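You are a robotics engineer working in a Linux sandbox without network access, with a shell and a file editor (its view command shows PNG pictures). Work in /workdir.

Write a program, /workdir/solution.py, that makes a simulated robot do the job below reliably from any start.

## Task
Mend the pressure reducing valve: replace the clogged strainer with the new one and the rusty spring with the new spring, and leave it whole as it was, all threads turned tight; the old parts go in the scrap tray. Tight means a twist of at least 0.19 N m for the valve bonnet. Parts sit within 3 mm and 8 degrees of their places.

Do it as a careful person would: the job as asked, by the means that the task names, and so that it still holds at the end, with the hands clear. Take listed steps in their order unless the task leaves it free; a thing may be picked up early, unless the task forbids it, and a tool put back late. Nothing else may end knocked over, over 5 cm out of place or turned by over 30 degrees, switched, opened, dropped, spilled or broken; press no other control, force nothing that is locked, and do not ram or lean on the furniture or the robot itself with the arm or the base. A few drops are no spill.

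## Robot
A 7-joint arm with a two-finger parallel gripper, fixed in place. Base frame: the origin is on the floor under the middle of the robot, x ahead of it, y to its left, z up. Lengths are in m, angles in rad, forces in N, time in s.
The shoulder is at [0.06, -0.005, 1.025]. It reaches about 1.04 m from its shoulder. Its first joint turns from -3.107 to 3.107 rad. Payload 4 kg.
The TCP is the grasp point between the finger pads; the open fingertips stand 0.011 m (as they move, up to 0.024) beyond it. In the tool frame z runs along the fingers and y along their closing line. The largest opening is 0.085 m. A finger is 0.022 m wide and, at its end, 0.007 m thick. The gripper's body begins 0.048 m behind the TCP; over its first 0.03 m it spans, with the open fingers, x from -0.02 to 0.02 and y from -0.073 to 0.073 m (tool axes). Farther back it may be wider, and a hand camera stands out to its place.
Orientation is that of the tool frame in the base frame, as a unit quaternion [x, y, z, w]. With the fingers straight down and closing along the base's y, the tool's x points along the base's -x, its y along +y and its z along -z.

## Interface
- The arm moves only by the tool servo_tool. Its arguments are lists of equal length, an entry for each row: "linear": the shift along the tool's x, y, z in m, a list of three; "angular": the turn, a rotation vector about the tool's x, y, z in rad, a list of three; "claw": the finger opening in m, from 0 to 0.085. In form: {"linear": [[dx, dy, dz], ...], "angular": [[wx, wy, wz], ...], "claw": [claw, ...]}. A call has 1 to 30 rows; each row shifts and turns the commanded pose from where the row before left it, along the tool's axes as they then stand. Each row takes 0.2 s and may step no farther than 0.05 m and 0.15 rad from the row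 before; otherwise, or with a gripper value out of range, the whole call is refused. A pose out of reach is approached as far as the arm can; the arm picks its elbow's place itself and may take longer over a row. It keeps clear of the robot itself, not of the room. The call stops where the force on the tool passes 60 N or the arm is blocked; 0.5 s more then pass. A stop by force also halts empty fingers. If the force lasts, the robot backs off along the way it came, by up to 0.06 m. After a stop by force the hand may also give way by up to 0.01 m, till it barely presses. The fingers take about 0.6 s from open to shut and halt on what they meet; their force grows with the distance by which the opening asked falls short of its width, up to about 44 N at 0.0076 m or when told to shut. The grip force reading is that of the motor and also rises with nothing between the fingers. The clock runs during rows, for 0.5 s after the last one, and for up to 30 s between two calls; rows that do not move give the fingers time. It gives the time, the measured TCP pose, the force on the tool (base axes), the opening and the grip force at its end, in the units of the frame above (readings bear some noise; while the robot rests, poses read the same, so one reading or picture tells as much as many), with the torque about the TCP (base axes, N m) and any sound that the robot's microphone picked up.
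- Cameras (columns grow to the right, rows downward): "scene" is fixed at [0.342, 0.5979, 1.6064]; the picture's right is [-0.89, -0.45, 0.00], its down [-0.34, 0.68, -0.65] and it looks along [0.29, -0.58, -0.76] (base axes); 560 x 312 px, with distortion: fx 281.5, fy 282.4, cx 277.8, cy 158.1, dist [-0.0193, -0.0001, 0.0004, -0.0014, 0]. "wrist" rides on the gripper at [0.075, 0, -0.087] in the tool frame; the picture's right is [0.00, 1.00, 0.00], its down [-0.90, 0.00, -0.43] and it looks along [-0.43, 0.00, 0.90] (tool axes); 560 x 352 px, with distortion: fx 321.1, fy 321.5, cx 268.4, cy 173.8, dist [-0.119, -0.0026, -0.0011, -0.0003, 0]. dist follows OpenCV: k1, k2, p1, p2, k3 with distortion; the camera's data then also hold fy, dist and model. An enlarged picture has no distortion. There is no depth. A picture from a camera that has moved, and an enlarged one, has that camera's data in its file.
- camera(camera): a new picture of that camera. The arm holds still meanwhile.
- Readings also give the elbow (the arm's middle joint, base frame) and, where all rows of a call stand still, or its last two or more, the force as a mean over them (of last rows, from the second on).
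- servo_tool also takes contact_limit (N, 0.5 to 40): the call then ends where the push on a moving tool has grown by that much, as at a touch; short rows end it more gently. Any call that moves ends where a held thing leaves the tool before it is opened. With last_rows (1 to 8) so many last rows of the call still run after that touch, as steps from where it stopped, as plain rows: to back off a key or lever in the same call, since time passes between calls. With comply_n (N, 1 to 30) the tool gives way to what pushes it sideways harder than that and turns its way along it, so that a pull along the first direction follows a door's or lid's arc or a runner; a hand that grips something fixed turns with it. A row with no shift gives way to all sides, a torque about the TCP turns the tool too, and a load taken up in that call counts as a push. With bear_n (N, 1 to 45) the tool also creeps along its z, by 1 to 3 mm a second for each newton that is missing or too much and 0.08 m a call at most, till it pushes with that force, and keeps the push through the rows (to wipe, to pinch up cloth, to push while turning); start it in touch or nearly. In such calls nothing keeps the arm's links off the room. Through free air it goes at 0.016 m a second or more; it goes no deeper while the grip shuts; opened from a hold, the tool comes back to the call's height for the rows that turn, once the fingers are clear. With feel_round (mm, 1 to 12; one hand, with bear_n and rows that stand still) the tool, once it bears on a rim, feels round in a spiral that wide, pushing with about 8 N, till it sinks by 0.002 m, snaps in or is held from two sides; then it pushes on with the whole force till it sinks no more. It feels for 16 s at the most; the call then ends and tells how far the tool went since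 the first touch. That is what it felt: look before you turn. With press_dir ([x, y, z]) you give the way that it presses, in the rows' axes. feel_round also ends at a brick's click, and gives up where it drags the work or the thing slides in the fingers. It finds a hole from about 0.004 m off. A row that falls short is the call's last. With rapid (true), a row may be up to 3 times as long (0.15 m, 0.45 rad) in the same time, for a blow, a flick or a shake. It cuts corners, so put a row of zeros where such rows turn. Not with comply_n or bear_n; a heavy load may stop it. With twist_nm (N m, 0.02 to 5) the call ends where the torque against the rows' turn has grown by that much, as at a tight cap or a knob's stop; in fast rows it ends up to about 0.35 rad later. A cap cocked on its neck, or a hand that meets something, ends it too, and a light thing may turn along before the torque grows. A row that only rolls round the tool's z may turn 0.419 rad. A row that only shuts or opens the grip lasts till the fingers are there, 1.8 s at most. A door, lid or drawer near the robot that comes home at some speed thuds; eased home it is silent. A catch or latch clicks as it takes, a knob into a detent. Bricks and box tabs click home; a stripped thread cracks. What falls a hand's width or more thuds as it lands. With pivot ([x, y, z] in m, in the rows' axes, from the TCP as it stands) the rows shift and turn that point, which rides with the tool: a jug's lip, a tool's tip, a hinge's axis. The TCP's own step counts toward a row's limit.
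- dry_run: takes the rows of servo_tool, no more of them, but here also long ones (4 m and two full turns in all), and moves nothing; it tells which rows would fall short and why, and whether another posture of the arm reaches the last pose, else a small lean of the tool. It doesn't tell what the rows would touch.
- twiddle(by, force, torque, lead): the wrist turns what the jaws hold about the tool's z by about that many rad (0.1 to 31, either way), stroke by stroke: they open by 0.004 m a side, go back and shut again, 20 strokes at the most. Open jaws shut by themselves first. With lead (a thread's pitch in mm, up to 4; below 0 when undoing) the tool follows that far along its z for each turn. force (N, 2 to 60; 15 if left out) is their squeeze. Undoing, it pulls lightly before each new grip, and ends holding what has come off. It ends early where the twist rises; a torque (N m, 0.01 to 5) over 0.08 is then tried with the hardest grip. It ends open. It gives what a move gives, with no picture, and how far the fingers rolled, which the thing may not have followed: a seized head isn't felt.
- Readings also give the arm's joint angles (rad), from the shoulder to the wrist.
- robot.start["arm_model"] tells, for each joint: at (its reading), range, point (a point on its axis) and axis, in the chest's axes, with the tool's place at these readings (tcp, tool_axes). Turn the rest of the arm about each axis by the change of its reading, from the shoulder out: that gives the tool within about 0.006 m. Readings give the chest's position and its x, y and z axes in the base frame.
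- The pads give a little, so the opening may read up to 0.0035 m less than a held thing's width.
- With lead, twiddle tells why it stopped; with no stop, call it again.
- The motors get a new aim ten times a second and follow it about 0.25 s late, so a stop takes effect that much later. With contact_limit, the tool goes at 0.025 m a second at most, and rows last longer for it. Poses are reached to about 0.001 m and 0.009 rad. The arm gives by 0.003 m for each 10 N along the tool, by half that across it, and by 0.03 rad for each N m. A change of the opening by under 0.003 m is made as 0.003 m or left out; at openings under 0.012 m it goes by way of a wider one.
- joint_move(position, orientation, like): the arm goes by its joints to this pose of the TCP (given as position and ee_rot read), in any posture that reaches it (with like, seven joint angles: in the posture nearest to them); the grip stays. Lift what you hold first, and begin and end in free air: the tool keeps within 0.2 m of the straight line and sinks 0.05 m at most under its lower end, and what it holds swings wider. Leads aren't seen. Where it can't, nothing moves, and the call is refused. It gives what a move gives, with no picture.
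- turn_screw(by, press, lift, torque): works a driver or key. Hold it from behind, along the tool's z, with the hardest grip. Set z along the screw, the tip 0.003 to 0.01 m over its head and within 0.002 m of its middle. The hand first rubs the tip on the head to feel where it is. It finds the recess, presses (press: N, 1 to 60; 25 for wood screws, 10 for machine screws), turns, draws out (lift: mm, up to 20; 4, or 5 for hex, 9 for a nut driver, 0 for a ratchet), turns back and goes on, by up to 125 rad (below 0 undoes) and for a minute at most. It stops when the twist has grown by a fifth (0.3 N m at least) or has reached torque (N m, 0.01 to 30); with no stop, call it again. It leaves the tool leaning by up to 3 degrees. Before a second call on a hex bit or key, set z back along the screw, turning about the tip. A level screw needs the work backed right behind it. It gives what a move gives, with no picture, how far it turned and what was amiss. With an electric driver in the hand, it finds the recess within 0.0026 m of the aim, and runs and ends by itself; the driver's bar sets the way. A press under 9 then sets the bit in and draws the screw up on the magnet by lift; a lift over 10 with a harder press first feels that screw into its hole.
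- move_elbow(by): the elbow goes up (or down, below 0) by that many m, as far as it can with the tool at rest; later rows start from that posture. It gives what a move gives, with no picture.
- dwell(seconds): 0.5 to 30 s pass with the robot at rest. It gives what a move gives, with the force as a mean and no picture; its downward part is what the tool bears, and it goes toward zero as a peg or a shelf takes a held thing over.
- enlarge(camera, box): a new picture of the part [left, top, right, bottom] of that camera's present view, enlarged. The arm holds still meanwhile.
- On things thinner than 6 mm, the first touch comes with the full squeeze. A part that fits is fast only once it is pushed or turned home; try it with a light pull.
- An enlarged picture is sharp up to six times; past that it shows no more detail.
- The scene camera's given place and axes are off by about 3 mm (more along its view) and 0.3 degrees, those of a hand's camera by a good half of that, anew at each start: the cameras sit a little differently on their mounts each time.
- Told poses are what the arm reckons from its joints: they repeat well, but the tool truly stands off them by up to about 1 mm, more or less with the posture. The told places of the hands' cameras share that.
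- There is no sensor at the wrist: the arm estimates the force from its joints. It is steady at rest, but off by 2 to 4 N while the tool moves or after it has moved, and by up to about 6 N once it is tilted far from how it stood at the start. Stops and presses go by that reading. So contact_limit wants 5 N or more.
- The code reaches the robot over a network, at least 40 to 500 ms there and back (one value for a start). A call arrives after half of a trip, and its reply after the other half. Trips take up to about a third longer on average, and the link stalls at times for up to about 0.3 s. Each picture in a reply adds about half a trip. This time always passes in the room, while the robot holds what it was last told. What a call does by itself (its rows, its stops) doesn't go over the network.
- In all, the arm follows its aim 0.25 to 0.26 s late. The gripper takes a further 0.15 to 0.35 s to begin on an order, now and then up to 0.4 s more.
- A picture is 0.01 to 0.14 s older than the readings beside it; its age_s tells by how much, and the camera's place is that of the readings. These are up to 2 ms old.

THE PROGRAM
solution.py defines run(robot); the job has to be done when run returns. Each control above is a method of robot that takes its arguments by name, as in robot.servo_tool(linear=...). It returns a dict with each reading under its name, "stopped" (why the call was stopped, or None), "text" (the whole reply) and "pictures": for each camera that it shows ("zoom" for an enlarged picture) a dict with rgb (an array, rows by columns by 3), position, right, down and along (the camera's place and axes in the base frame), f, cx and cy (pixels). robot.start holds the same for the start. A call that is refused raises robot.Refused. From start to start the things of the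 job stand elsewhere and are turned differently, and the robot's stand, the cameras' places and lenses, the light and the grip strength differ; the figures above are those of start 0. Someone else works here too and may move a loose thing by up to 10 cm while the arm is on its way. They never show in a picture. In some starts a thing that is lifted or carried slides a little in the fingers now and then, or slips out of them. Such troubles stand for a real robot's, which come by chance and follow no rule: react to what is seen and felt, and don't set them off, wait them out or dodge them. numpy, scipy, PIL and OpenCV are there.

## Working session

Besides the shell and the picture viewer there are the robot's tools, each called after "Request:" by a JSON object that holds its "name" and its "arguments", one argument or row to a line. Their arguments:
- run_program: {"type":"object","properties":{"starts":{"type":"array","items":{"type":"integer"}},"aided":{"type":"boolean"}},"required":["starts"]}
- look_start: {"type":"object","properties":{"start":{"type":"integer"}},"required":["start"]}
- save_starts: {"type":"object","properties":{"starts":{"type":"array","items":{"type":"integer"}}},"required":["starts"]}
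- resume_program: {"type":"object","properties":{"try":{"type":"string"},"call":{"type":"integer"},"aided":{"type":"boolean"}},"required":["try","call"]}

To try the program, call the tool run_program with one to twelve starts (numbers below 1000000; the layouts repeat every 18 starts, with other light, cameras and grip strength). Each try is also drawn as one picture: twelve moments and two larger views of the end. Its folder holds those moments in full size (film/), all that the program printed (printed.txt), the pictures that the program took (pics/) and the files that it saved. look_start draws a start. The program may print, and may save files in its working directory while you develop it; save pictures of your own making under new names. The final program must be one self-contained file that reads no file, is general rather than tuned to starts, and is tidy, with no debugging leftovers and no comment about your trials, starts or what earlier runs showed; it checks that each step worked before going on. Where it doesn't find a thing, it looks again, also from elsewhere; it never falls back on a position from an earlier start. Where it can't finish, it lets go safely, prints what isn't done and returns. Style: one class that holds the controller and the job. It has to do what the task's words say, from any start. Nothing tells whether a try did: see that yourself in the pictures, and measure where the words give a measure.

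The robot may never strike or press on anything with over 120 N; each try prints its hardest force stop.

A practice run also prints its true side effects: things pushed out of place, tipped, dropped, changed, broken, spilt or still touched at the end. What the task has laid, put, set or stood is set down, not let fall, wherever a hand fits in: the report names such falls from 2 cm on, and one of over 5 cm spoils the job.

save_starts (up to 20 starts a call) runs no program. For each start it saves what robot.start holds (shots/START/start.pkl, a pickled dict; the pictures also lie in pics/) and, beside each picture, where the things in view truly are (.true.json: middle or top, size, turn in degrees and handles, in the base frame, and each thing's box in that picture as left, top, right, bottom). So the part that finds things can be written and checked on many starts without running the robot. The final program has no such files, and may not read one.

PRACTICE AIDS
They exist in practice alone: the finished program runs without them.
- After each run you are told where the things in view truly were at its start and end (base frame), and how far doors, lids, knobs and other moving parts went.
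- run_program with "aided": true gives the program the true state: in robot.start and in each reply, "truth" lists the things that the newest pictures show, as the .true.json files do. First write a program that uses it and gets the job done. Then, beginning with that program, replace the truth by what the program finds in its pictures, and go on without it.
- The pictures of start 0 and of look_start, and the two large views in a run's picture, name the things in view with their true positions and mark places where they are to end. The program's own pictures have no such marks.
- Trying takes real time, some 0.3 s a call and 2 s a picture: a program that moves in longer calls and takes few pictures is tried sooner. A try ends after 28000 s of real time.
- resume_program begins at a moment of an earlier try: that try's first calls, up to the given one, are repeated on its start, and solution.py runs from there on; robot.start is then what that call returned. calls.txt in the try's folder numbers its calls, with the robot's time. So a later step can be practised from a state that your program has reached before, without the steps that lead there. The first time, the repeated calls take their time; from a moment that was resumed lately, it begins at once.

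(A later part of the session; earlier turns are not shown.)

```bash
        return np.vstack([HAND_SHELL, *(shell(finger_blocks(gap), 8) for gap in (self.claw, self.reply["finger_gap"]))])

    def route(self, target):
        """Stances that lead to a target over the top of everything on the bench."""
        start = self.stance()
        stops = [start, target]
        if max(start.lean, target.lean) > 35 * DEG or abs(turn_of(target) - turn_of(start)) > 0.7:
            stops[1:1] = [stance._replace(lean=0.0) for stance in stops if abs(stance.lean) > 5 * DEG]
        relief = cv2.dilate(np.maximum(self.relief(), BENCH), disc(12 * MM / CELL))
        riders = self.riders()
        way = [start] + [s for a, b in zip(stops, stops[1:]) for s in between(a, b, 0.015, 0.15)]
        safe = [stance.position[2] - headroom(relief, stance, riders) + 14 * MM for stance in way]
        level = max(*safe, min(start.position[2], target.position[2]))
        stops = [raised(stance, max(0, level - stance.position[2])) for stance in stops]
        return stops + [raised(target, max(0, safe[-1] - target.position[2]))]

    def travel(self, target):
        """Goes to a stance, or to as near above it as is safe."""
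        for _ in range(2):
            for stop in self.route(target):
                if not any(self.arrived(stop) or self.move(stop) and self.arrived(stop) for _ in range(2)):
                    break
            else:
                return
            self.unwind()
        raise RuntimeError("the arm cannot get to where it should")

    def can_travel(self, target):
        stops = [self.stance(), *self.route(target), target]
        stances = [s for a, b in zip(stops, stops[1:]) for s in between(a, b, 0.3, 0.6)]
        return "every row is in reach" in self.robot.dry_run(**self.rows(stances))["text"]

    def unwind(self):
        """Lifts the hand clear and brings the arm into its plain posture."""
        self.move(raised(self.stance(), max(0, 1.05 - self.position[2])))
        home = Stance(np.array([0.45, 0.0, 1.15]), 0.0, 0.0)
        try:
            self.read(self.robot.joint_move(
                position=home.position.tolist(), like=[0, 0.3, 0, 1.3, 0, 1.5, 0],
                orientation=Rotation.from_matrix(tool_axes(home)).as_quat().tolist()))
        except self.robot.Refused:
            self.move(home)

    # Seeing

    def look(self, point=None, span=0.05, seeking=None):
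        """A view from the hand: all of it, or enlarged to a span round a point.

        What is known to stand in the way, other than the part sought, is masked.
        """
        rows, columns = self.lens["rgb"].shape[:2]
        size, eye = np.array([columns, rows]), self.position + self.axes @ self.mount[:, 3]
        box, distance = [0, 0, columns, rows], eye[2] - BENCH
        if point is not None:
            x, y, distance = (point - eye) @ self.axes @ self.mount[:, :3]
            half = np.minimum(self.lens["f"] * span / distance / rows, 0.5) * size
            centre = np.array([x, y]) / distance * self.lens["f"] + (self.lens["cx"], self.lens["cy"])
            centre = np.clip(centre, half, size - half)
            box = [int(edge) for edge in (*(centre - half), *(centre + half))]
        picture = self.robot.enlarge(camera="wrist", box=box)["pictures"]["zoom"]
        self.sync(picture)
        if self.tone is None:
            self.tone = bench_tone(picture["rgb"])
        view = make_view(picture, self.tone, distance)
        view.eye += self.lens_offset @ view.axes
        if seeking is None or seeking is not self.held:
            for box in finger_blocks(self.reply["finger_gap"]):
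                blot_out(view, self.position + block(*box) @ self.axes.T)
            if self.held:
                blot_out(view, skin(self.held, self.held_pose(), 5 * MM))
            for part, pose in self.loose.items():
                if pose and part is not seeking:
                    blot_out(view, skin(part, pose, 5 * MM))
        return view

    def held_pose(self):
        return Pose(self.position + self.axes @ self.in_hand.foot, self.axes @ self.in_hand.axis)

    def seat_of(self, part):
        return Pose(np.array([*self.valve, part.seat]), UP)

    def chart(self, views):
        """Enters views into the map, each place from the view that sees it most steeply."""
        steepest = np.full(MAP_SHAPE, 0.6)
        for view in views:
            clear = view.clear.copy()
            for points in self.valve_shapes(1e3)[1:]:
                blot_out(view, points)
            view.clear, clear = clear, view.clear
            uv = {z: project(view, np.dstack([MAP_XY, np.full(MAP_SHAPE, z)])) for z in (BENCH, STAND, BOARD, TRAY_RIM)}
            height = view.eye[2] - BENCH
            steepness = height / np.hypot(height, np.linalg.norm(MAP_XY - view.eye[:2], axis=2))
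            seen = (steepness > steepest) & (lookup(clear, uv[BENCH]) + lookup(clear, uv[TRAY_RIM]) > 1.99)
            steepest[seen] = steepness[seen]
            for name, levels in MAP_LEVELS.items():
                self.maps[name][seen] = np.min([lookup(view.tints[name], uv[z]) for z in levels], 0)[seen]
        self.board = fit_slab(self.maps["yellow"], BOARD_SIZE) or self.board
        self.tray = fit_slab(self.maps["red"], TRAY_SIZE) or self.tray

    def survey(self, shift=0.0):
        """Maps the whole bench from above, and finds the board, the tray and the valve's stand."""
        self.claw = OPEN
        self.overview = []
        x = 0.5 if self.stand is None else self.stand.centre[0] - 0.09
        for y in np.linspace(-0.45, 0.39, 4)[::1 if self.position[1] < 0 else -1]:
            self.travel(Stance(np.array([x - abs(shift), y + shift, 1.14]), 0.0, CAMERA_LEAN))
            self.overview.append(self.look())
        self.chart(self.overview)
        stand = fit_slab(self.maps["grey"], STAND_SIZE)
        if stand:
            facing = stand.angle + np.pi * (np.cos(stand.angle - bearing_of(stand.centre)) > 0)
            self.stand = stand._replace(angle=facing)
            if self.valve is None or np.linalg.norm(self.valve - stand.centre) > 8 * MM:
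                self.valve = stand.centre

    def valve_shapes(self, spacing):
        """Points on the stand's plate, on its fittings and on each part in the valve."""
        if self.valve is None:
            return []
        origin = np.array([*self.valve, BENCH])
        return ([origin + block(*box, spacing) @ slab_axes(self.stand).T for box in STAND_BLOCKS]
                + [skin(part, self.seat_of(part), min(spacing, 5) * MM) for part in (BODY, *self.stack)])

    def terrain(self):
        """The height of the level surface at each place (0 off the bench), and where bulky things stand."""
        ground = np.full(MAP_SHAPE, BENCH, np.float32)
        known = self.maps["bench"] > 0.5
        for slab, top in ((self.board, BOARD), (self.tray, TRAY_FLOOR), (self.stand, STAND)):
            if slab:
                ground[inset(slab, MAP_XY) > 0] = top
        known = cv2.morphologyEx(known.astype(np.uint8), cv2.MORPH_OPEN, disc(2)) | (ground > BENCH + MM)
        if not known.any():
            return ground, np.zeros(MAP_SHAPE, bool)
        extent = cv2.fillConvexPoly(np.zeros_like(known), cv2.convexHull(cv2.findNonZero(known)), 1)
        void = np.cumsum(extent, 0) == 0
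        ground[void] = 0
        square = np.ones((round(0.09 / CELL),) * 2, np.uint8)
        return ground, cv2.morphologyEx((~void & (known == 0)).astype(np.uint8), cv2.MORPH_OPEN, square) > 0

    def relief(self, without=None):
        """The height of whatever stands at each place. Bulky things are taken to rise steeply
        from their near edge, but for cloth."""
        relief, bulky = self.terrain()
        count = np.cumsum(bulky, 0)
        depth = (count - np.maximum.accumulate(np.where(bulky, 0, count), 0)) * CELL
        tallest = np.where(grown(cv2.blur(self.maps["red"], (15, 15)) > 0.6, 0.04), 0.04, 0.28)
        relief[bulky] = BENCH + np.minimum(0.02 + 2.2 * depth, tallest)[bulky]
        if self.tray:
            relief[np.abs(inset(self.tray, MAP_XY) - 2 * MM) < 3 * MM] = TRAY_RIM
        shapes = self.valve_shapes(3) + [skin(part, pose, 2 * MM) for part, pose in self.loose.items()
                                         if pose and part is not without]
        for points in shapes:
            np.maximum.at(relief, cells_of(points), points[:, 2])
        return cv2.dilate(relief, np.ones((3, 3), np.uint8))

    def watch(self, part, pose, span=15 * MM, sunk=0.0):
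        """Looks for a part close to an expected pose; gives its merit and pose, and the view."""
        view = self.look(middle(part, pose), max(part.radius, part.height / 3) + 0.03, part)
        view.sunk = sunk
        turns = (0, -10 * DEG, 10 * DEG) if np.sin(tilt_of(pose)) > 0.2 else (0,)
        axes = [Rotation.from_rotvec(UP * turn).apply(pose.axis) for turn in turns]
        guesses = [Pose(middle(part, pose) - axis * part.height / 2, axis) for axis in axes]
        starts = search([view], part, guesses, grid(span, 2 * MM), 1.2 * MM, 2)
        return (*best_fit([view], part, starts, (9, 9, 0.1, 0.1, 0.1, 20)), view)

    def hover(self, part, pose):
        """Goes over a part so that the hand's camera has it in view, leaning out if it is far."""
        top = skin(part, pose, 5 * MM)[:, 2].max()
        point = np.array([*middle(part, pose)[:2], top + 0.045])
        stances = [Stance(point, bearing_of(point), lean * DEG) for lean in (0, 15, 30)]
        self.travel(next(filter(within_reach, stances), stances[-1]))

    def see_seated(self, part, span=8 * MM):
        """Where a part sits in the valve, from where the hand is; None if it does not show there."""
        tops = [0.0] + [other.seat + other.height for other in (BODY, *self.stack)]
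        hidden = {PLATE: 0.0, BONNET: 0.0, BODY: 0.0, NEW_SPRING: 0.0, OLD_SPRING: 0.0}.get(
            part, tops[len(self.stack)] - part.seat)
        merit_, pose, view = self.watch(part, self.seat_of(part), span, hidden)
        return (pose, view) if merit_ > FAINT else (None, view)

    def calibrate(self):
        """Sees the bonnet from all round; that gives the valve's axis and the camera's true place."""
        point = np.array([*self.valve, BONNET.seat + BONNET.height + 0.045])
        bearing = bearing_of(point)
        rows, values = [], []
        for back, turn in ((0.07, 0.0), (0.0, 2.0), (0.0, 0.0), (0.0, -2.0)):
            self.travel(Stance(point - heading(bearing) * back, bearing + turn, 0.0))
            pose, view = self.see_seated(BONNET, 15 * MM)
            if pose is None:
                raise RuntimeError("the bonnet does not show on the valve")
            ray = along(pose, 0.9 * BONNET.height) - view.eye
            rows.append(np.hstack([np.eye(2), (np.outer(ray[:2] / ray[2], UP) - np.eye(2, 3)) @ view.axes.T]))
            values.append(pose.foot[:2])
        rows, values = np.vstack([*rows, 0.1 * np.eye(5)[2:]]), np.hstack([*values, np.zeros(3)])
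        solution = np.linalg.lstsq(rows, values, rcond=None)[0]
        if np.abs(rows @ solution - values).max() > MM:
            raise RuntimeError("the views of the bonnet disagree")
        self.valve, self.lens_offset = solution[:2], self.lens_offset + solution[2:]

    def candidates(self, part):
        """Places where the survey shows something like the part, the likeliest first."""
        ground, bulky = self.terrain()
        evidence = sum(self.maps[tint] * (tint != "yellow" or ground < BOARD - MM) for tint in part.tints)
        evidence = cv2.GaussianBlur(evidence * (ground > 0), (0, 0), part.radius / 2 / CELL)
        evidence[~grown(~bulky | (self.maps["red"] > 0.5), 0.01) | (ground == 0)] = 0
        for other, pose in self.loose.items():
            if pose:
                evidence[np.linalg.norm(MAP_XY - middle(other, pose)[:2], axis=2) < other.radius + 8 * MM] = 0
        found = []
        while evidence.max() > 0.15 and len(found) < 40:
            cell = np.unravel_index(evidence.argmax(), MAP_SHAPE)
            xy = MAP_XY[cell]
            evidence[np.linalg.norm(MAP_XY - xy, axis=2) < 0.02 + part.height / 4] = 0
            views = sorted(self.overview, key=lambda view: np.linalg.norm(view.eye[:2] - xy))[:2]
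            guesses = guesses_at(part, xy, ground[cell], part.rests)
            shifts = grid(0.012 + part.height / 4, 3 * MM)
            found += search(views, part, guesses, shifts, 2 * MM, 1, merits=True)
        places = []
        for _, pose in sorted(found, key=first, reverse=True):
            if all(np.linalg.norm(middle(part, pose) - place) > 0.025 for place in places):
                places.append(middle(part, pose))
        return places

    def inspect(self, part, place):
        """Works out from two close views how a part lies near a place; gives its merit and pose."""
        ground, relief = self.terrain()[0], self.relief()
        level = max(float(ground[cells_of(place)]), BENCH)
        highest = relief[np.linalg.norm(MAP_XY - place[:2], axis=2) < 0.03].max()
        views, bearing = [], bearing_of(place)
        eye = np.array([*place[:2], max(highest, level + 0.04) + 0.2])
        for turn, lean, ahead in ((0.0, CAMERA_LEAN, -0.05), (np.pi / 2, 0.0, 0.09)):
            stance = Stance(eye + heading(bearing + turn) * ahead, bearing + turn, lean)
            stance = stance._replace(position=stance.position - tool_axes(stance) @ self.mount[:, 3])
            for _ in range(10):
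                if not within_reach(stance):
                    stance = stance._replace(position=stance.position - heading(bearing) * 0.02)
            self.travel(stance)
            point = np.array([*place[:2], (level + max(highest, level)) / 2 + part.radius])
            views.append(self.look(point, 0.05 + part.height / 3, part))
        best = (0.0, None)
        askew = np.arange(0, 91 if is_symmetric(part) else 181, 15) * DEG
        for tilts, rises in ((part.rests, [0]), (askew, np.arange(0, highest - level + 8 * MM, 5 * MM))):
            shifts = likely_shifts(views, part, np.array([*place[:2], level + part.radius]),
                                   grid(0.015 + part.height / 5, 2.5 * MM, rises))
            starts = search(views, part, guesses_at(part, place, level, tilts), shifts, 1.6 * MM, 5)
            best = max(best, best_fit(views, part, starts, (9, 9, 3, 8, 8, 20)), key=first)
            if best[0] > PLAIN:
                break
        return best[0], self.settled(part, best[1], ground)

    def settled(self, part, pose, ground):
        """The pose itself, or the resting pose on level ground that it is close to."""
        if is_symmetric(part) and pose.axis[2] < 0:
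            pose = flipped(part, pose)
        centre = middle(part, pose)
        tilt = part.rests[np.argmin(np.abs(part.rests - tilt_of(pose)))]
        for level in (float(ground[cells_of(centre)]), BENCH, BOARD):
            rest = resting(part, centre, level, tilt, np.arctan2(pose.axis[1], pose.axis[0]))
            if abs(middle(part, rest)[2] - centre[2]) < 3 * MM and abs(tilt - tilt_of(pose)) < 7 * DEG:
                return rest
        return pose

    def find(self, part):
        """Finds a part whose place is not known, looking from other places if need be."""
        for shift in (None, 0.06, -0.06):
            if shift:
                self.survey(shift)
            places = self.candidates(part)[:4]
            if part not in (NEW_STRAINER, NEW_SPRING) or len(self.stack) < len(WHOLE):
                places.insert(1, np.array([*self.valve, BENCH]))
            best = (FAINT, None)
            for place in places:
                best = max(best, self.inspect(part, place), key=first)
                if best[0] > PLAIN:
                    break
            pose = best[1]
            if pose is None:
                continue
            if np.linalg.norm(pose.foot - self.seat_of(part).foot) < 3 * MM and tilt_of(pose) < 6 * DEG:
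                del self.loose[part]
                self.stack.append(part)
            else:
                self.loose[part] = pose
            return
        raise RuntimeError(f"the {part.name} is nowhere to be seen")

    def confirm(self, part):
        """Looks at a loose part from where the hand is; gives how far it is from where it was."""
        before = self.loose[part]
        merit_, pose, _ = self.watch(part, before)
        self.loose[part] = pose if merit_ > FAINT else None
        if merit_ <= FAINT:
            raise RuntimeError(f"the {part.name} is not where it was")
        return np.linalg.norm(middle(part, pose) - middle(part, before))

    def see_in_hand(self, span):
        """The held part's merit and pose in the tool frame, as the camera has it."""
        part, pose = self.held, self.held_pose()
        view = self.look(middle(part, pose), part.radius + part.height / 4 + 0.02, part)
        pose = self.held_pose()
        pivot = along(pose, part.hold)
        turns = np.arange(-5, 6) * 7 * DEG if span else [0.0]
        axes = [Rotation.from_rotvec(self.axes[:, 1] * turn).apply(pose.axis) for turn in turns]
        guesses = [Pose(pivot - axis * part.hold, axis) for axis in axes]
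        starts = [pose] + search([view], part, guesses, grid(span, 2 * MM) @ self.axes[:, (0, 2, 1)].T, 1.2 * MM, 3)
        merit_, pose = best_fit([view], part, starts, (5, 0.5, 5, 0.5, 10, 0.5), self.axes)
        return merit_, Pose((pose.foot - self.position) @ self.axes, pose.axis @ self.axes)

    def check_hold(self):
        """Follows the held part if it has slid in the fingers since the grip closed."""
        part, (_, seen_then), taken = self.held, *self.hand_reference
        merit_, seen = self.see_in_hand(12 * MM)
        shift = (middle(part, seen) - middle(part, seen_then)) * (1, 0, 1)
        pitch = pitch_in_hand(seen) - pitch_in_hand(seen_then)
        if merit_ < FAINT or np.linalg.norm(shift) < 1.2 * MM and abs(pitch) < 3 * DEG:
            shift, pitch = 0, 0
        axis = Rotation.from_rotvec((0, -pitch, 0)).apply(taken.axis)
        self.in_hand = Pose(middle(part, taken) + shift - axis * part.height / 2, axis)

    # Handling

    def grasp_at(self, part, pose, heading_, lean, depth):
        """The stance whose fingertips reach some depth past the part's holding point."""
        stance = Stance(None, heading_, lean)
        axes = tool_axes(stance)
        hold = max(part.hold, 19 * MM * abs(pose.axis @ axes[:, 0]))
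        return stance._replace(position=along(pose, hold) + axes[:, 2] * (depth - tip_length(part.width)))

    def plan_grasp(self, part):
        """The best way to take a loose part: clear of its neighbours, and toward having it upright.

        Gives the part's pose (either end up, if they are alike), heading, lean, depth and opening.
        """
        relief, pose = self.relief(part), self.loose[part]
        roomy = cv2.dilate(relief, disc(12 * MM / CELL))
        closed = shell(finger_blocks(part.width), 3)
        hands = {part.width + play: np.vstack([HAND_SHELL, closed, shell(finger_blocks(part.width + play), 3)])
                 for play in (18 * MM, 11 * MM, 6 * MM)}
        options = []
        for pose in [pose] + [flipped(part, pose)] * int(is_symmetric(part) and tilt_of(pose) > 70 * DEG):
            headings = np.arctan2(pose.axis[1], pose.axis[0]) + np.array([0, np.pi])
            if np.sin(tilt_of(pose)) < 0.1:
                headings = bearing_of(pose.foot) + np.arange(-6, 7) * np.pi / 8
            for heading_ in headings:
                tilt = np.arctan2(pose.axis @ heading(heading_), pose.axis[2])
                for lean in (np.clip(-tilt, -0.5, 0.5), *np.array([-32, -25, -12, 0, 15, 30]) * DEG):
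                    pitch = wrap(tilt + lean)
                    rest, last_lean = next_rest(part, pitch, part in SCRAP)
                    cost = abs(last_lean) + abs(lean) * (1 + 0.5 * np.sign(lean) * np.cos(heading_ - bearing_of(pose.foot)))
                    cost += 0 if part in SCRAP else 3 * rest + (abs(pitch) > 5 * DEG)
                    deepest = 6 * MM + 8 * MM * abs(np.sin(pitch))
                    for (opening, hand), depth in product(hands.items(), np.arange(deepest, 2.5 * MM, -1.5 * MM)):
                        stance = self.grasp_at(part, pose, heading_, lean, depth)
                        if not within_reach(stance):
                            break
                        if headroom(relief, stance, hand) > 1.5 * MM:
                            cost += 0.1 * abs(turn_of(stance)) + 0.6 * (headroom(roomy, stance, hand) < 0)
                            cost += 40 * (deepest - depth) + 80 * (max(hands) - opening)
                            options.append((cost, pose, heading_, lean, depth, opening))
                            break
        for _, *plan in sorted(options, key=first)[:12]:
            if abs(plan[2]) < 5 * DEG or self.can_travel(self.grasp_at(part, *plan[:4])):
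                return plan
        raise RuntimeError(f"the fingers cannot get at the {part.name}")

    def seize(self, part, pose, stance):
        """From just above, goes down round a part and closes the fingers on it."""
        if not self.move(stance, 8 * MM, contact_limit=7) and self.position[2] > stance.position[2] + 2 * MM:
            self.move(raised(self.stance(), 0.03))
            raise RuntimeError(f"the fingers met something on their way to the {part.name}")
        if not self.arrived(stance):
            raise RuntimeError(f"the hand fell short of the {part.name}")
        self.close_on(part, pose)

    def close_on(self, part, pose):
        opening = self.claw
        self.grip(0)
        if abs(self.reply["finger_gap"] - part.width) > 4 * MM:
            self.grip(opening)
            raise RuntimeError(f"the fingers did not close on the {part.name}")
        self.held = part
        self.in_hand = self.in_tool(part, pose)
        if part in self.stack:
            self.stack.remove(part)
        self.loose[part] = None
        seen = self.see_in_hand(0)
        self.in_hand = self.in_tool(part, pose)
        self.hand_reference = (seen, self.in_hand)

    def in_tool(self, part, pose):
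        """A pose in the tool frame, once the fingers have centred the part between them."""
        axis = unit(pose.axis @ self.axes * (1, 0, 1))
        return Pose((along(pose, part.hold) - self.position) @ self.axes * (1, 0, 1) - axis * part.hold, axis)

    def pick_up(self, part):
        """Takes a loose part, once two looks in a row have shown it in the same place."""
        for _ in range(4):
            self.loose[part], *plan, opening = self.plan_grasp(part)
            self.claw = opening
            stance = self.grasp_at(part, self.loose[part], *plan)
            self.travel(raised(stance, skin(part, self.loose[part], 5 * MM)[:, 2].max() + 0.055 - stance.position[2]))
            self.chart([self.look()])
            if self.confirm(part) > 4 * MM:
                continue
            stance = self.grasp_at(part, self.loose[part], *plan)
            self.move(raised(stance, skin(part, self.loose[part], 5 * MM)[:, 2].max() + 0.032 - stance.position[2]))
            if self.confirm(part) < 2.5 * MM:
                self.seize(part, self.loose[part], self.grasp_at(part, self.loose[part], *plan))
                self.move(raised(self.stance(), 0.02), 0.01)
                return
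        raise RuntimeError(f"the {part.name} does not keep still")

    def stance_for(self, foot, heading_, lean):
        """The stance that brings the held part's foot to a point."""
        stance = Stance(None, heading_, lean)
        return stance._replace(position=foot - tool_axes(stance) @ self.in_hand.foot)

    def plan_spot(self, in_tray, wish):
        """A stance that sets the held part on a free spot, near the one wished for if there is one."""
        part, (ground, _), relief = self.held, self.terrain(), self.relief()
        rest, lean = next_rest(part, pitch_in_hand(self.in_hand), in_tray)
        if in_tray:
            free = (inset(self.tray, MAP_XY) > 0) & grown(self.maps["red"] > 0.5, 0.012)
        else:
            free = (self.maps["bench"] > 0.4) & (ground < BENCH + MM) | (self.maps["yellow"] > 0.4) & (ground > BOARD - MM)
        free &= (ground > 0) & (relief < ground + MM) & (cv2.erode(ground, disc(1)) == ground)
        room = cv2.distanceTransform(free.astype(np.uint8), cv2.DIST_L2, 5) * CELL
        edge = cv2.distanceTransform((ground > 0).astype(np.uint8), cv2.DIST_L2, 5) * CELL
        cost = np.linalg.norm(MAP_XY - self.position[:2], axis=2) + 0.25 * (ground > BOARD - MM)
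        cost += 5 * np.maximum(0, (0.035 if in_tray else 0.06) - room) + 4 * np.maximum(0, 0.11 - edge)
        if wish is not None:
            cost += 20 * np.minimum(np.linalg.norm(MAP_XY - wish, axis=2), 0.03)
        cost[room < np.hypot(part.radius, np.sin(rest) * part.height / 2) + 6 * MM] = np.inf
        cost[1::2] = cost[:, 1::2] = np.inf
        cells = np.column_stack(np.unravel_index(np.argsort(cost, None)[:np.isfinite(cost).sum()], MAP_SHAPE))
        hand = np.vstack([HAND_SHELL, shell(finger_blocks(part.width), 3), shell(finger_blocks(part.width + 0.014), 3)])
        roomy, body = cv2.dilate(relief, disc(8 * MM / CELL)), skin(part, self.in_hand, 3 * MM)
        for extra, turns in product((0, 15 * DEG, 30 * DEG) if in_tray else (0,), ([0], [-1.5, 1.5])):
            if lean > 35 * DEG and turns != [0]:
                continue
            for cell, turn in product(map(tuple, cells), turns):
                stance = Stance(np.array([*MAP_XY[cell], ground[cell]]), bearing_of(MAP_XY[cell]) + turn, lean + extra)
                axes = tool_axes(stance)
                offset = axes @ middle(part, self.in_hand)
                offset[2] = np.min(body @ axes[2])
                stance = stance._replace(position=stance.position - offset)
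                regrasp = raised(stance._replace(lean=-25 * DEG if rest else 0.0), 0.05)
                if (within_reach(stance) and (in_tray or within_reach(regrasp))
                        and headroom(roomy, stance, hand) > 0.5 * MM):
                    return stance, MAP_XY[cell]
        raise RuntimeError(f"there is no free spot for the {part.name}")

    def set_down(self, in_tray=False):
        """Sets the held part down gently, as near upright as the hand can turn it."""
        part = self.held
        stance, spot = self.plan_spot(in_tray, None)
        for _ in range(5):
            self.travel(raised(stance._replace(lean=stance.lean * (stance.lean < 35 * DEG)), 0.045))
            self.chart([self.look()])
            self.check_hold()
            wish, (stance, spot) = spot, self.plan_spot(in_tray, spot)
            if np.linalg.norm(spot - wish) < 0.02:
                break
        self.travel(raised(stance, 0.015))
        self.move(raised(stance, 8 * MM), 0.01)
        self.move(raised(stance, -6 * MM), 3 * MM, contact_limit=5)
        if not self.arrived(stance):
            raise RuntimeError(f"the {part.name} did not come down on its spot")
        pose = self.settled(part, self.held_pose(), self.terrain()[0])
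        self.let_go()
        self.loose[part] = pose
        self.hover(part, pose)
        self.confirm(part)

    def let_go(self):
        part, self.held = self.held, None
        self.grip(part.width + 0.014)
        self.move(raised(self.stance(), 0.02), 0.01)

    # The valve

    def check_stack(self):
        """Looks into the valve; a part that no longer sits there counts as lost."""
        while True:
            top = self.stack[-1] if self.stack else BODY
            self.hover(top, self.seat_of(top))
            pose, _ = self.see_seated(top)
            if pose and np.linalg.norm(pose.foot[:2] - self.valve) < (3 * MM if self.stack else 1):
                return pose
            if not self.stack:
                raise RuntimeError("the valve's body does not show")
            self.loose[self.stack.pop()] = None
            raise RuntimeError(f"the {top.name} does not sit in the valve")

    def take_out(self, part):
        """Lifts the topmost part out of the valve."""
        self.claw = part.width + 0.018
        pose = self.check_stack()
        pose = Pose((pose.foot + self.seat_of(part).foot) / 2, UP)
        stance = self.grasp_at(part, pose, bearing_of(pose.foot), 0.0, 6 * MM)
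        if part is BONNET:
            self.unscrew(stance)
        else:
            self.seize(part, pose, stance)
        top = self.stack[-1] if self.stack else BODY
        self.move(raised(self.stance(), top.seat + top.height + 0.02 - self.held_pose().foot[2]), 0.015)

    def regrip_bonnet(self, height, turn):
        """Opens, winds the wrist to a turn, and grips the bonnet again with the TCP at a height."""
        self.grip(BONNET.width + 0.018)
        self.roll(turn_of(self.stance()) - turn)
        stance = Stance(np.array([*self.valve, height]), bearing_of(self.valve) + turn, 0.0)
        self.sync(self.robot.camera(camera="wrist")["pictures"]["wrist"])
        self.move(stance, 0.01)
        self.grip(0)
        if abs(self.reply["finger_gap"] - BONNET.width) > 4 * MM:
            self.grip(OPEN)
            raise RuntimeError("the fingers did not close on the bonnet")

    def unscrew(self, stance):
        """Turns the bonnet off its thread, stroke by stroke, until a light pull lifts it."""
        if not self.move(stance, 8 * MM, contact_limit=8):
            self.move(raised(self.stance(), 0.06))
            raise RuntimeError("the fingers met something on their way to the bonnet")
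        self.tight, turned = False, 0.0
        for goal in (THREAD_TURNS + np.array([0.2, 0.8, 1.6, 2.4])) * 2 * np.pi:
            for _ in range(8):
                if turned > goal - 0.1:
                    break
                rise = min(turned / (2 * np.pi), THREAD_TURNS) * THREAD_PITCH
                stroke = min(2 * WRIST_TURN, goal - turned)
                self.regrip_bonnet(stance.position[2] + rise, -stroke / 2 if stroke == goal - turned else -WRIST_TURN)
                turned -= self.roll(-stroke, THREAD_PITCH)
            start = self.stance()
            if self.move(raised(start, 5 * MM), 2 * MM, contact_limit=10):
                rise = THREAD_TURNS * THREAD_PITCH + self.position[2] - start.position[2]
                return self.close_on(BONNET, Pose(self.seat_of(BONNET).foot + UP * rise, UP))
            self.move(start)
        self.grip(OPEN)
        raise RuntimeError("the bonnet does not come off")

    def put_in(self, part):
        """Lowers the held part onto its seat, feeling for it if it catches on the way."""
        top = self.stack[-1] if self.stack else BODY
        bearing, entry = bearing_of(self.valve), top.seat + top.height
        seat = self.seat_of(part).foot + UP * THREAD_TURNS * THREAD_PITCH * (part is BONNET)
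        above = np.array([*self.valve, entry])
        aside = above + UP * 0.018 - heading(bearing) * (part.radius + top.radius)
        self.travel(self.stance_for(aside, bearing, 0.0))
        pose, _ = self.see_seated(top)
        if pose is None or np.linalg.norm(pose.foot[:2] - self.valve) > 3 * MM:
            raise RuntimeError(f"the {top.name} is not ready for the {part.name}")
        aim = (pose.foot - self.seat_of(top).foot) / 2
        self.move(self.stance_for(above + UP * 0.012, bearing, 0.0), 0.015)
        for nudge in [0 * UP] + [heading(bearing + k * np.pi / 2) * 1.8 * MM for k in (0, 2, 1, 3)]:
            self.check_hold()
            lean = pitch_in_hand(self.in_hand)
            if abs(lean) > 10 * DEG:
                raise RuntimeError(f"the {part.name} has tipped in the fingers")
            self.move(self.stance_for(above + aim + nudge + UP * 3 * MM, bearing, lean), 8 * MM)
            self.move(self.stance_for(seat + aim + nudge - UP * 3 * MM, bearing, lean), 4 * MM, contact_limit=6)
            if self.held_pose().foot[2] < seat[2] + 2.2 * MM:
                break
            self.move(raised(self.stance(), entry + 0.01 - self.held_pose().foot[2]), 8 * MM)
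        else:
            raise RuntimeError(f"the {part.name} does not go onto its seat")
        del self.loose[part]
        self.stack.append(part)
        if part is BONNET:
            self.held = None
            self.tighten(THREAD_TURNS)
        else:
            self.let_go()
            self.check_stack()

    def tighten(self, turns):
        """Screws the gripped bonnet down from some turns above its seat until it resists."""
        height, turned = self.position[2], 0.0
        near = (turns - 0.25) * 2 * np.pi
        while turned < (turns + 1) * 2 * np.pi:
            room = turn_of(self.stance()) + WRIST_TURN
            if room < 0.3:
                sunk = min(turned / (2 * np.pi), turns) * THREAD_PITCH
                self.regrip_bonnet(height - sunk, WRIST_TURN if turned < near - 2 else 1.0)
                continue
            if turned < near - 0.1:
                turned += self.roll(min(room, near - turned), THREAD_PITCH, twist_nm=0.6)
            else:
                turned += self.roll(min(room, 2.5), THREAD_PITCH * (turned < near + 1), 0.1, twist_nm=0.4)
            if self.reply["stopped"] and self.twist() > 0.25:
                break
        twist = self.twist()
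        self.grip(BONNET.width + 0.018)
        twist -= self.twist()
        self.move(raised(self.stance(), 0.04), 0.015)
        pose = self.check_stack()
        self.tight = twist > 0.25 and np.linalg.norm(pose.foot[:2] - self.valve) < MM
        print(f"bonnet turned {turned / (2 * np.pi):.2f} times, to {twist:.2f} N m")

    def twist(self):
        """The torque with which the work resists a clockwise turn."""
        self.read(self.robot.dwell(seconds=0.5))
        return self.reply["moment"][2]

    def retighten(self):
        self.claw = BONNET.width + 0.018
        pose = self.check_stack()
        stance = self.grasp_at(BONNET, self.seat_of(BONNET), bearing_of(self.valve), 0.0, 6 * MM)
        self.move(stance, 8 * MM, contact_limit=8)
        self.regrip_bonnet(stance.position[2], 1.0)
        self.tighten(0.25)

    # The job

    def in_tray(self, part):
        pose = self.loose.get(part)
        return bool(pose and self.tray) and inset(self.tray, middle(part, pose)[:2]) > 0.01 and middle(part, pose)[2] < TRAY_RIM + 5 * MM

    def move_aside(self, part):
        self.pick_up(part)
        self.set_down(part in SCRAP)

    def remove(self, part):
        self.take_out(part)
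        self.set_down(part in SCRAP)

    def install(self, part):
        """Puts a loose part into the valve, or first sets it up so that it can be taken from above."""
        self.pick_up(part)
        if abs(pitch_in_hand(self.in_hand)) > 8 * DEG:
            self.set_down()
        else:
            self.put_in(part)

    def prepare(self, _):
        for shift in (0.0, 0.06, -0.06):
            self.survey(shift)
            if self.stand and self.tray:
                return self.calibrate()
        raise RuntimeError("the valve or the tray is nowhere to be seen")

    def next_step(self):
        """What to do next and with which part; None once the job is done."""
        loose = {part: pose for part, pose in self.loose.items() if part not in self.abandoned}
        if not self.lens_offset.any():
            return self.prepare, BODY
        for part, pose in loose.items():
            if pose is None:
                return self.find, part
        for part, pose in loose.items():
            in_the_way = np.linalg.norm(middle(part, pose)[:2] - self.valve) < 0.035 + part.radius
            if in_the_way or part in SCRAP and not self.in_tray(part):
                return self.move_aside, part
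        if self.stack != WHOLE[:len(self.stack)]:
            return self.remove, self.stack[-1]
        if len(self.stack) < len(WHOLE):
            return self.install, WHOLE[len(self.stack)]
        if not self.tight:
            return lambda _: self.retighten(), BONNET
        return None

    def recover(self):
        """After a mishap: empties the hand, and takes stock of the bench and the valve."""
        if self.held:
            self.set_down()
        self.survey()
        self.check_stack()

    def run(self):
        self.unwind()
        failures, shaken = Counter(), False
        for _ in range(80):
            step = (lambda _: self.recover(), None) if shaken else self.next_step()
            if step is None:
                break
            action, part = step
            try:
                action(part)
                shaken = False
            except (RuntimeError, self.robot.Refused) as trouble:
                print(f"{self.reply['time']:.0f} s: {trouble}")
                shaken = self.lens_offset.any()
                failures[part] += 1
                if failures[part] > 6:
                    if part not in SCRAP or part in self.stack:
                        break
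                    self.abandoned.append(part)
        self.finish()

    def finish(self):
        """Lets go of anything still held, draws the hand back and tells how the job stands."""
        if self.held:
            try:
                self.move(raised(self.stance(), BENCH - self.held_pose().foot[2] - 0.01), 0.01, contact_limit=5)
                self.let_go()
            except RuntimeError as trouble:
                print(trouble)
        self.claw = OPEN if self.position[2] > 0.9 else self.claw
        self.unwind()
        undone = [f"the {part.name} is not in the valve" for part in WHOLE if part not in self.stack]
        undone += [f"the {part.name} is not in the scrap tray" for part in SCRAP if not self.in_tray(part)]
        undone += ["the bonnet is not tightened"] * (not self.tight)
        print("Not done: " + "; ".join(undone) if undone else "The valve is mended.")


def run(robot):
    ValveMender(robot).run()
E
python3 - <<'E'
s=open('/workdir/dev/v1.py').read()
s=s.replace("from collections import namedtuple\n","from collections import Counter, namedtuple\nfrom itertools import product\n")
s=s.replace("BENCH, BOARD, TRAY_FLOOR, TRAY_RIM = 0.740, 0.757, 0.744, 0.770\nBOARD_SIZE, TRAY_SIZE = (0.17, 0.24), (0.15, 0.19)","BENCH, STAND, BOARD, TRAY_FLOOR, TRAY_RIM = 0.740, 0.748, 0.757, 0.744, 0.770\nSTAND_SIZE, BOARD_SIZE, TRAY_SIZE = (0.14, 0.22), (0.17, 0.24), (0.15, 0.19)")
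# hashable parts: plain tuples inside
s=s.replace('''Part = namedtuple("Part", "name outline inside height radius tints width hold seat rests pitch")
''','''Part = namedtuple("Part", "name corners height radius tints width hold seat rests pitch")
''')
a=s.index("    outline = np.array(outline, float)");b=s.index("SIEVE = ")
s=s[:a]+'''    radii, heights = zip(*outline)
    return Part(name, tuple(outline), (max(heights) + min(heights)) * MM, max(radii) * MM, tints, width * MM,
                hold * MM, seat, tuple(rest * DEG for rest in rests), pitch * MM)


'''+s[b:]
s=s.replace("def unit(v):",'''def outline_of(part):
    return np.array(part.corners) * MM


@cache
def section_of(part):
    """The part's cut as a picture, four pixels to the millimetre and a little thinner than it is."""
    section = np.zeros((480, 140), np.uint8)
    cv2.fillPoly(section, [np.round(np.array(part.corners) * 4 + (4, 8)).astype(np.int32)], 1)
    section = cv2.erode(section, np.ones((5, 5), np.uint8))
    section[:, 4:7] = section[:, 7:8]
    return section.astype(np.float32)


def unit(v):''').replace("from itertools","from functools import cache\nfrom itertools")
s=s.replace("lookup(part.inside, cells)","lookup(section_of(part), cells)")
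s=s.replace("zip(part.outline, np.roll(part.outline, -1, 0))","zip(outline_of(part), np.roll(outline_of(part), -1, 0))").replace("[*part.outline, ","[*outline_of(part), ")
s=s.replace("    for r, h in part.outline[part.outline[:, 0] > 0]:","    for r, h in filter(first, outline_of(part)):")
s=s.replace("np.min(part.outline[:, 1] * np.cos(tilt) - part.outline[:, 0] * np.sin(tilt))","np.min(outline_of(part) @ (-np.sin(tilt), np.cos(tilt)))")
a=s.index("def blot_out(");b=s.index("def edginess(")
s=s[:a]+'''def blot_out(view, points):
    """Marks as hidden what some convex thing covers in a view."""
    if np.all((points - view.eye) @ view.axes[2] < 0.02):
        return
    hull = cv2.convexHull(np.clip(project(view, points), -9000, 9000).round().astype(np.int32))
    cv2.fillConvexPoly(view.clear, hull, 0)
    cv2.polylines(view.clear, [hull], True, 0, max(3, round(3 * MM * view.scale)))


'''+s[b:]
a=s.index("def search(");b=s.index("def verdict(")
s=s[:a]+'''def likely_shifts(views, part, point, shifts):
    """Those shifts of a point that bring it onto the part's colours in all views."""
    shares = [lookup(cv2.blur(sum(view.tints[tint] for tint in part.tints), (round(2 * part.radius * view.scale),) * 2),
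                     project(view, point + shifts)[None])[0] for view in views]
    return shifts[np.argsort(-np.min(shares, 0))[:1500]]


def search(views, part, guesses, shifts, leeway, keep, merits=False):
    """The best few poses among all guesses under all shifts."""
    found = []
    for guess in guesses:
        scores = merit(*rate(views, part, guess, shifts, leeway))
        found.append((scores.max(), guess._replace(foot=guess.foot + shifts[scores.argmax()])))
    found = sorted(found, key=first, reverse=True)[:keep]
    return found if merits else [pose for _, pose in found]


'''+s[b:]
s=s.replace("key=lambda entry: entry[0]","key=first")
open('/workdir/dev/v1.py','w').write(s)
t=open('/workdir/dev/v2.py').read()
t=t.replace("part.outline[:, 0].min() > 0 and part.rests[-1] <= np.pi / 2","part.rests[-1] <= np.pi / 2").replace("np.abs(part.rests - tilt_of(pose))","np.abs(np.array(part.rests) - tilt_of(pose))")
t=t.replace("    first, last = (bearing_of","    begin, last = (bearing_of").replace("last - first, end.lean","last - begin, end.lean").replace("first + turn * t","begin + turn * t")
open('/workdir/dev/main.py','w').write(s+t)
E
cat > harness.py <<'E'


# ---- practice harness (not part of the solution) ----
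import pickle as _pk, time as _tm, traceback as _tb, io as _io
_LOG=open('log.txt','w')
def _log(*a): print(*a,file=_LOG);_LOG.flush()
def _r(x,k=1000): return np.round(np.array(x,float)*k,1).tolist()
class _Robot:
    def __init__(s,r): s._r=r;s.start=r.start;s.Refused=r.Refused;s.T={};s.n=0;s.pic=None;s.t=0;s.note(r.start);s.job=None;s.carry=0
    def note(s,o):
        for t in o.get('truth',[]): s.T[t['name']]=t
        s.t=o.get('time',s.t)
    def __getattr__(s,name):
        def call(**kw):
            o=getattr(s._r,name)(**kw);s.n+=1;s.note(o)
            if name=='enlarge': s.pic=o['pictures']['zoom']
            if o.get('stopped') or o.get('sound'): _log('    #%d %s stop:'%(s.n,name),str(o.get('stopped'))[:70],'F',o.get('force'),'M',o.get('moment'),'gap',o.get('finger_gap'),o.get('sound') or '')
            if name=='dry_run' and 'every row' not in o['text']: _log('    dry',o['text'][:200])
            return o
        return call
def _err(j,part,pose):
    t=j.robot.T.get(part.name)
    if pose is None: return 'None'
    s='at %s tilt %.0f'%(_r(middle(part,pose)),tilt_of(pose)/DEG)
    return s+(' err %s truetilt %s'%(_r(middle(part,pose)-t['centre']),t.get('tilt')) if t and 'centre' in t else '')
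_SAVED=[]
def _wrap(name,after=None,before=True):
    f=getattr(ValveMender,name)
    def g(j,*a,**k):
        if before: _log('#%d t%.0f %s'%(j.robot.n,j.robot.t,name),*[x.name for x in a if isinstance(x,Part)])
        t0=_tm.process_time();o=f(j,*a,**k)
        if after: _log('  #%d %s: %s'%(j.robot.n,name,after(j,o,*a))+(' cpu %.0f'%(_tm.process_time()-t0) if _tm.process_time()-t0>4 else ''))
        return o
    setattr(ValveMender,name,g)
for _n in ('remove','install','move_aside','recover','retighten','find'): _wrap(_n)
_wrap('survey',lambda j,o,*a:' '.join('%s %s %.0f'%(n,_r(s.centre-j.robot.T[n]['centre'][:2]),(s.angle/DEG-j.robot.T[n]['yaw']+45)%90-45) if s and n in j.robot.T else n+str(s and _r(s.centre)) for n,s in (('spares board',j.board),('scrap tray',j.tray),('reducing valve stand',j.stand))),False)
_wrap('calibrate',lambda j,o:'%s off %s'%(_r(j.valve),_r(j.lens_offset)),False)
_wrap('watch',lambda j,o,part,*a:'%s %.2f %s'%(part.name,o[0],_err(j,part,o[1]) if part is not BODY else _r(o[1].foot)),False)
_wrap('inspect',lambda j,o,part,place:'%s near %s %.2f %s'%(part.name,_r(place[:2]),o[0],_err(j,part,o[1])),False)
_wrap('candidates',lambda j,o,part:'%s %d %s true %s'%(part.name,len(o),[_r(p[:2]) for p in o[:4]],j.robot.T.get(part.name,{}).get('centre')),False)
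_wrap('see_in_hand',lambda j,o,*a:'%.2f mid %s pitch %.1f (had %s %.1f) gap %.1f'%(o[0],_r(middle(j.held,o[1])),pitch_in_hand(o[1])/DEG,_r(middle(j.held,j.in_hand)),pitch_in_hand(j.in_hand)/DEG,j.reply['finger_gap']*1e3),False)
_wrap('check_hold',lambda j,o:_err(j,j.held,j.held_pose()),False)
_wrap('plan_grasp',lambda j,o,part:'turn %.0f lean %.0f depth %.1f open %.0f'%(wrap(o[1]-bearing_of(o[0].foot))/DEG,o[2]/DEG,o[3]*1e3,o[4]*1e3),False)
_wrap('plan_spot',lambda j,o,*a:'%s turn %.0f lean %.0f'%(_r(o[1]),turn_of(o[0])/DEG,o[0].lean/DEG),False)
_wrap('twist',lambda j,o:'%.2f F %s grip %s %s'%(o,j.reply['force'],j.reply['grip_force'],j.robot.T.get('valve bonnet',{}).get('foot_top_z')),False)
_let_go=ValveMender.let_go
def _lg(j):
    _log('  let_go',_err(j,j.held,j.held_pose()),'F',j.reply['force']);_let_go(j)
ValveMender.let_go=_lg
_look=ValveMender.look
def _lk(j,*a,**k):
    v=_look(j,*a,**k);p=dict(j.robot.pic);p['rgb']=cv2.imencode('.png',p['rgb'])[1]
    _SAVED.append(dict(n=j.robot.n,pic=p,eye=v.eye.copy(),scale=v.scale,clear=np.packbits(v.clear>0),tone=j.tone,truth=dict(j.robot.T),pos=j.position,axes=j.axes));return v
ValveMender.look=_lk
_print=print
def print(*a,**k):
    _print(*a,**k)
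    if not k: _print('!!',*a,file=_LOG)
def run(robot):
    r=_Robot(robot);t0=_tm.process_time()
    try: r.job=ValveMender(r);r.job.run()
    except Exception: _log(_tb.format_exc());_print(_tb.format_exc()[-600:])
    _log('cpu',_tm.process_time()-t0)
    for n,t in r.T.items():
        if 'centre' in t: _log('END',n,t['centre'],t.get('tilt'))
    _pk.dump(_SAVED,open('views.pkl','wb'))
E
python3 -c "import main"; cat main.py harness.py > ../solution.py; wc -l main.py
```

```text
1358 main.py
```

Request:
{"name": "run_program", "arguments": {
  "starts": [2],
  "aided": true
}}

```text
start 2: the program ran to its end; ended at 677 s after 292 calls; force stops 0; side effects: none; picture: runs/020_start2/film.png
truly, at the start (base frame, m): new strainer middle [0.533, 0.127, 0.774], turned 102.0 degrees; new spring middle [0.47, 0.041, 0.777], turned 146.0 degrees; valve bonnet middle [0.565, -0.16, 0.853], turned -90.0 degrees; scrap top [0.575, 0.308, 0.744], turned -69.0 degrees; scrap tray middle [0.575, 0.308, 0.755], turned -69.0 degrees; spares board middle [0.57, 0.091, 0.748], turned -87.0 degrees
truly, at the end (base frame, m): new strainer middle [0.533, 0.127, 0.774], turned 102.0 degrees; new spring middle [0.47, 0.041, 0.777], turned 146.0 degrees; valve bonnet middle [0.565, -0.16, 0.853], turned -90.0 degrees; scrap top [0.575, 0.308, 0.744], turned -69.0 degrees; spares board middle [0.57, 0.091, 0.748], turned -87.0 degrees; reducing valve stand middle [0.565, -0.16, 0.775], turned -90.0 degrees
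27 s: the arm cannot get to where it should
197 s: the arm cannot get to where it should
250 s: the arm cannot get to where it should
268 s: the arm cannot get to where it should
320 s: the arm cannot get to where it should
338 s: the arm cannot get to where it should
356 s: the arm cannot get to where it should
375 s: the arm cannot get to where it should
429 s: the arm cannot get to where it should
481 s: the arm cannot get to where it should
498 s: the arm cannot get to where it should
601 s: the arm cannot get to where it should
619 s: the arm cannot get to where it should
675 s: the arm cannot get to where it should
Not done: the new strainer is not in the valve; the new spring is not in the valve; the rusty spring is not in the scrap tray; the clogged strainer is not in the scrap tray; the bonnet is not tightened
```

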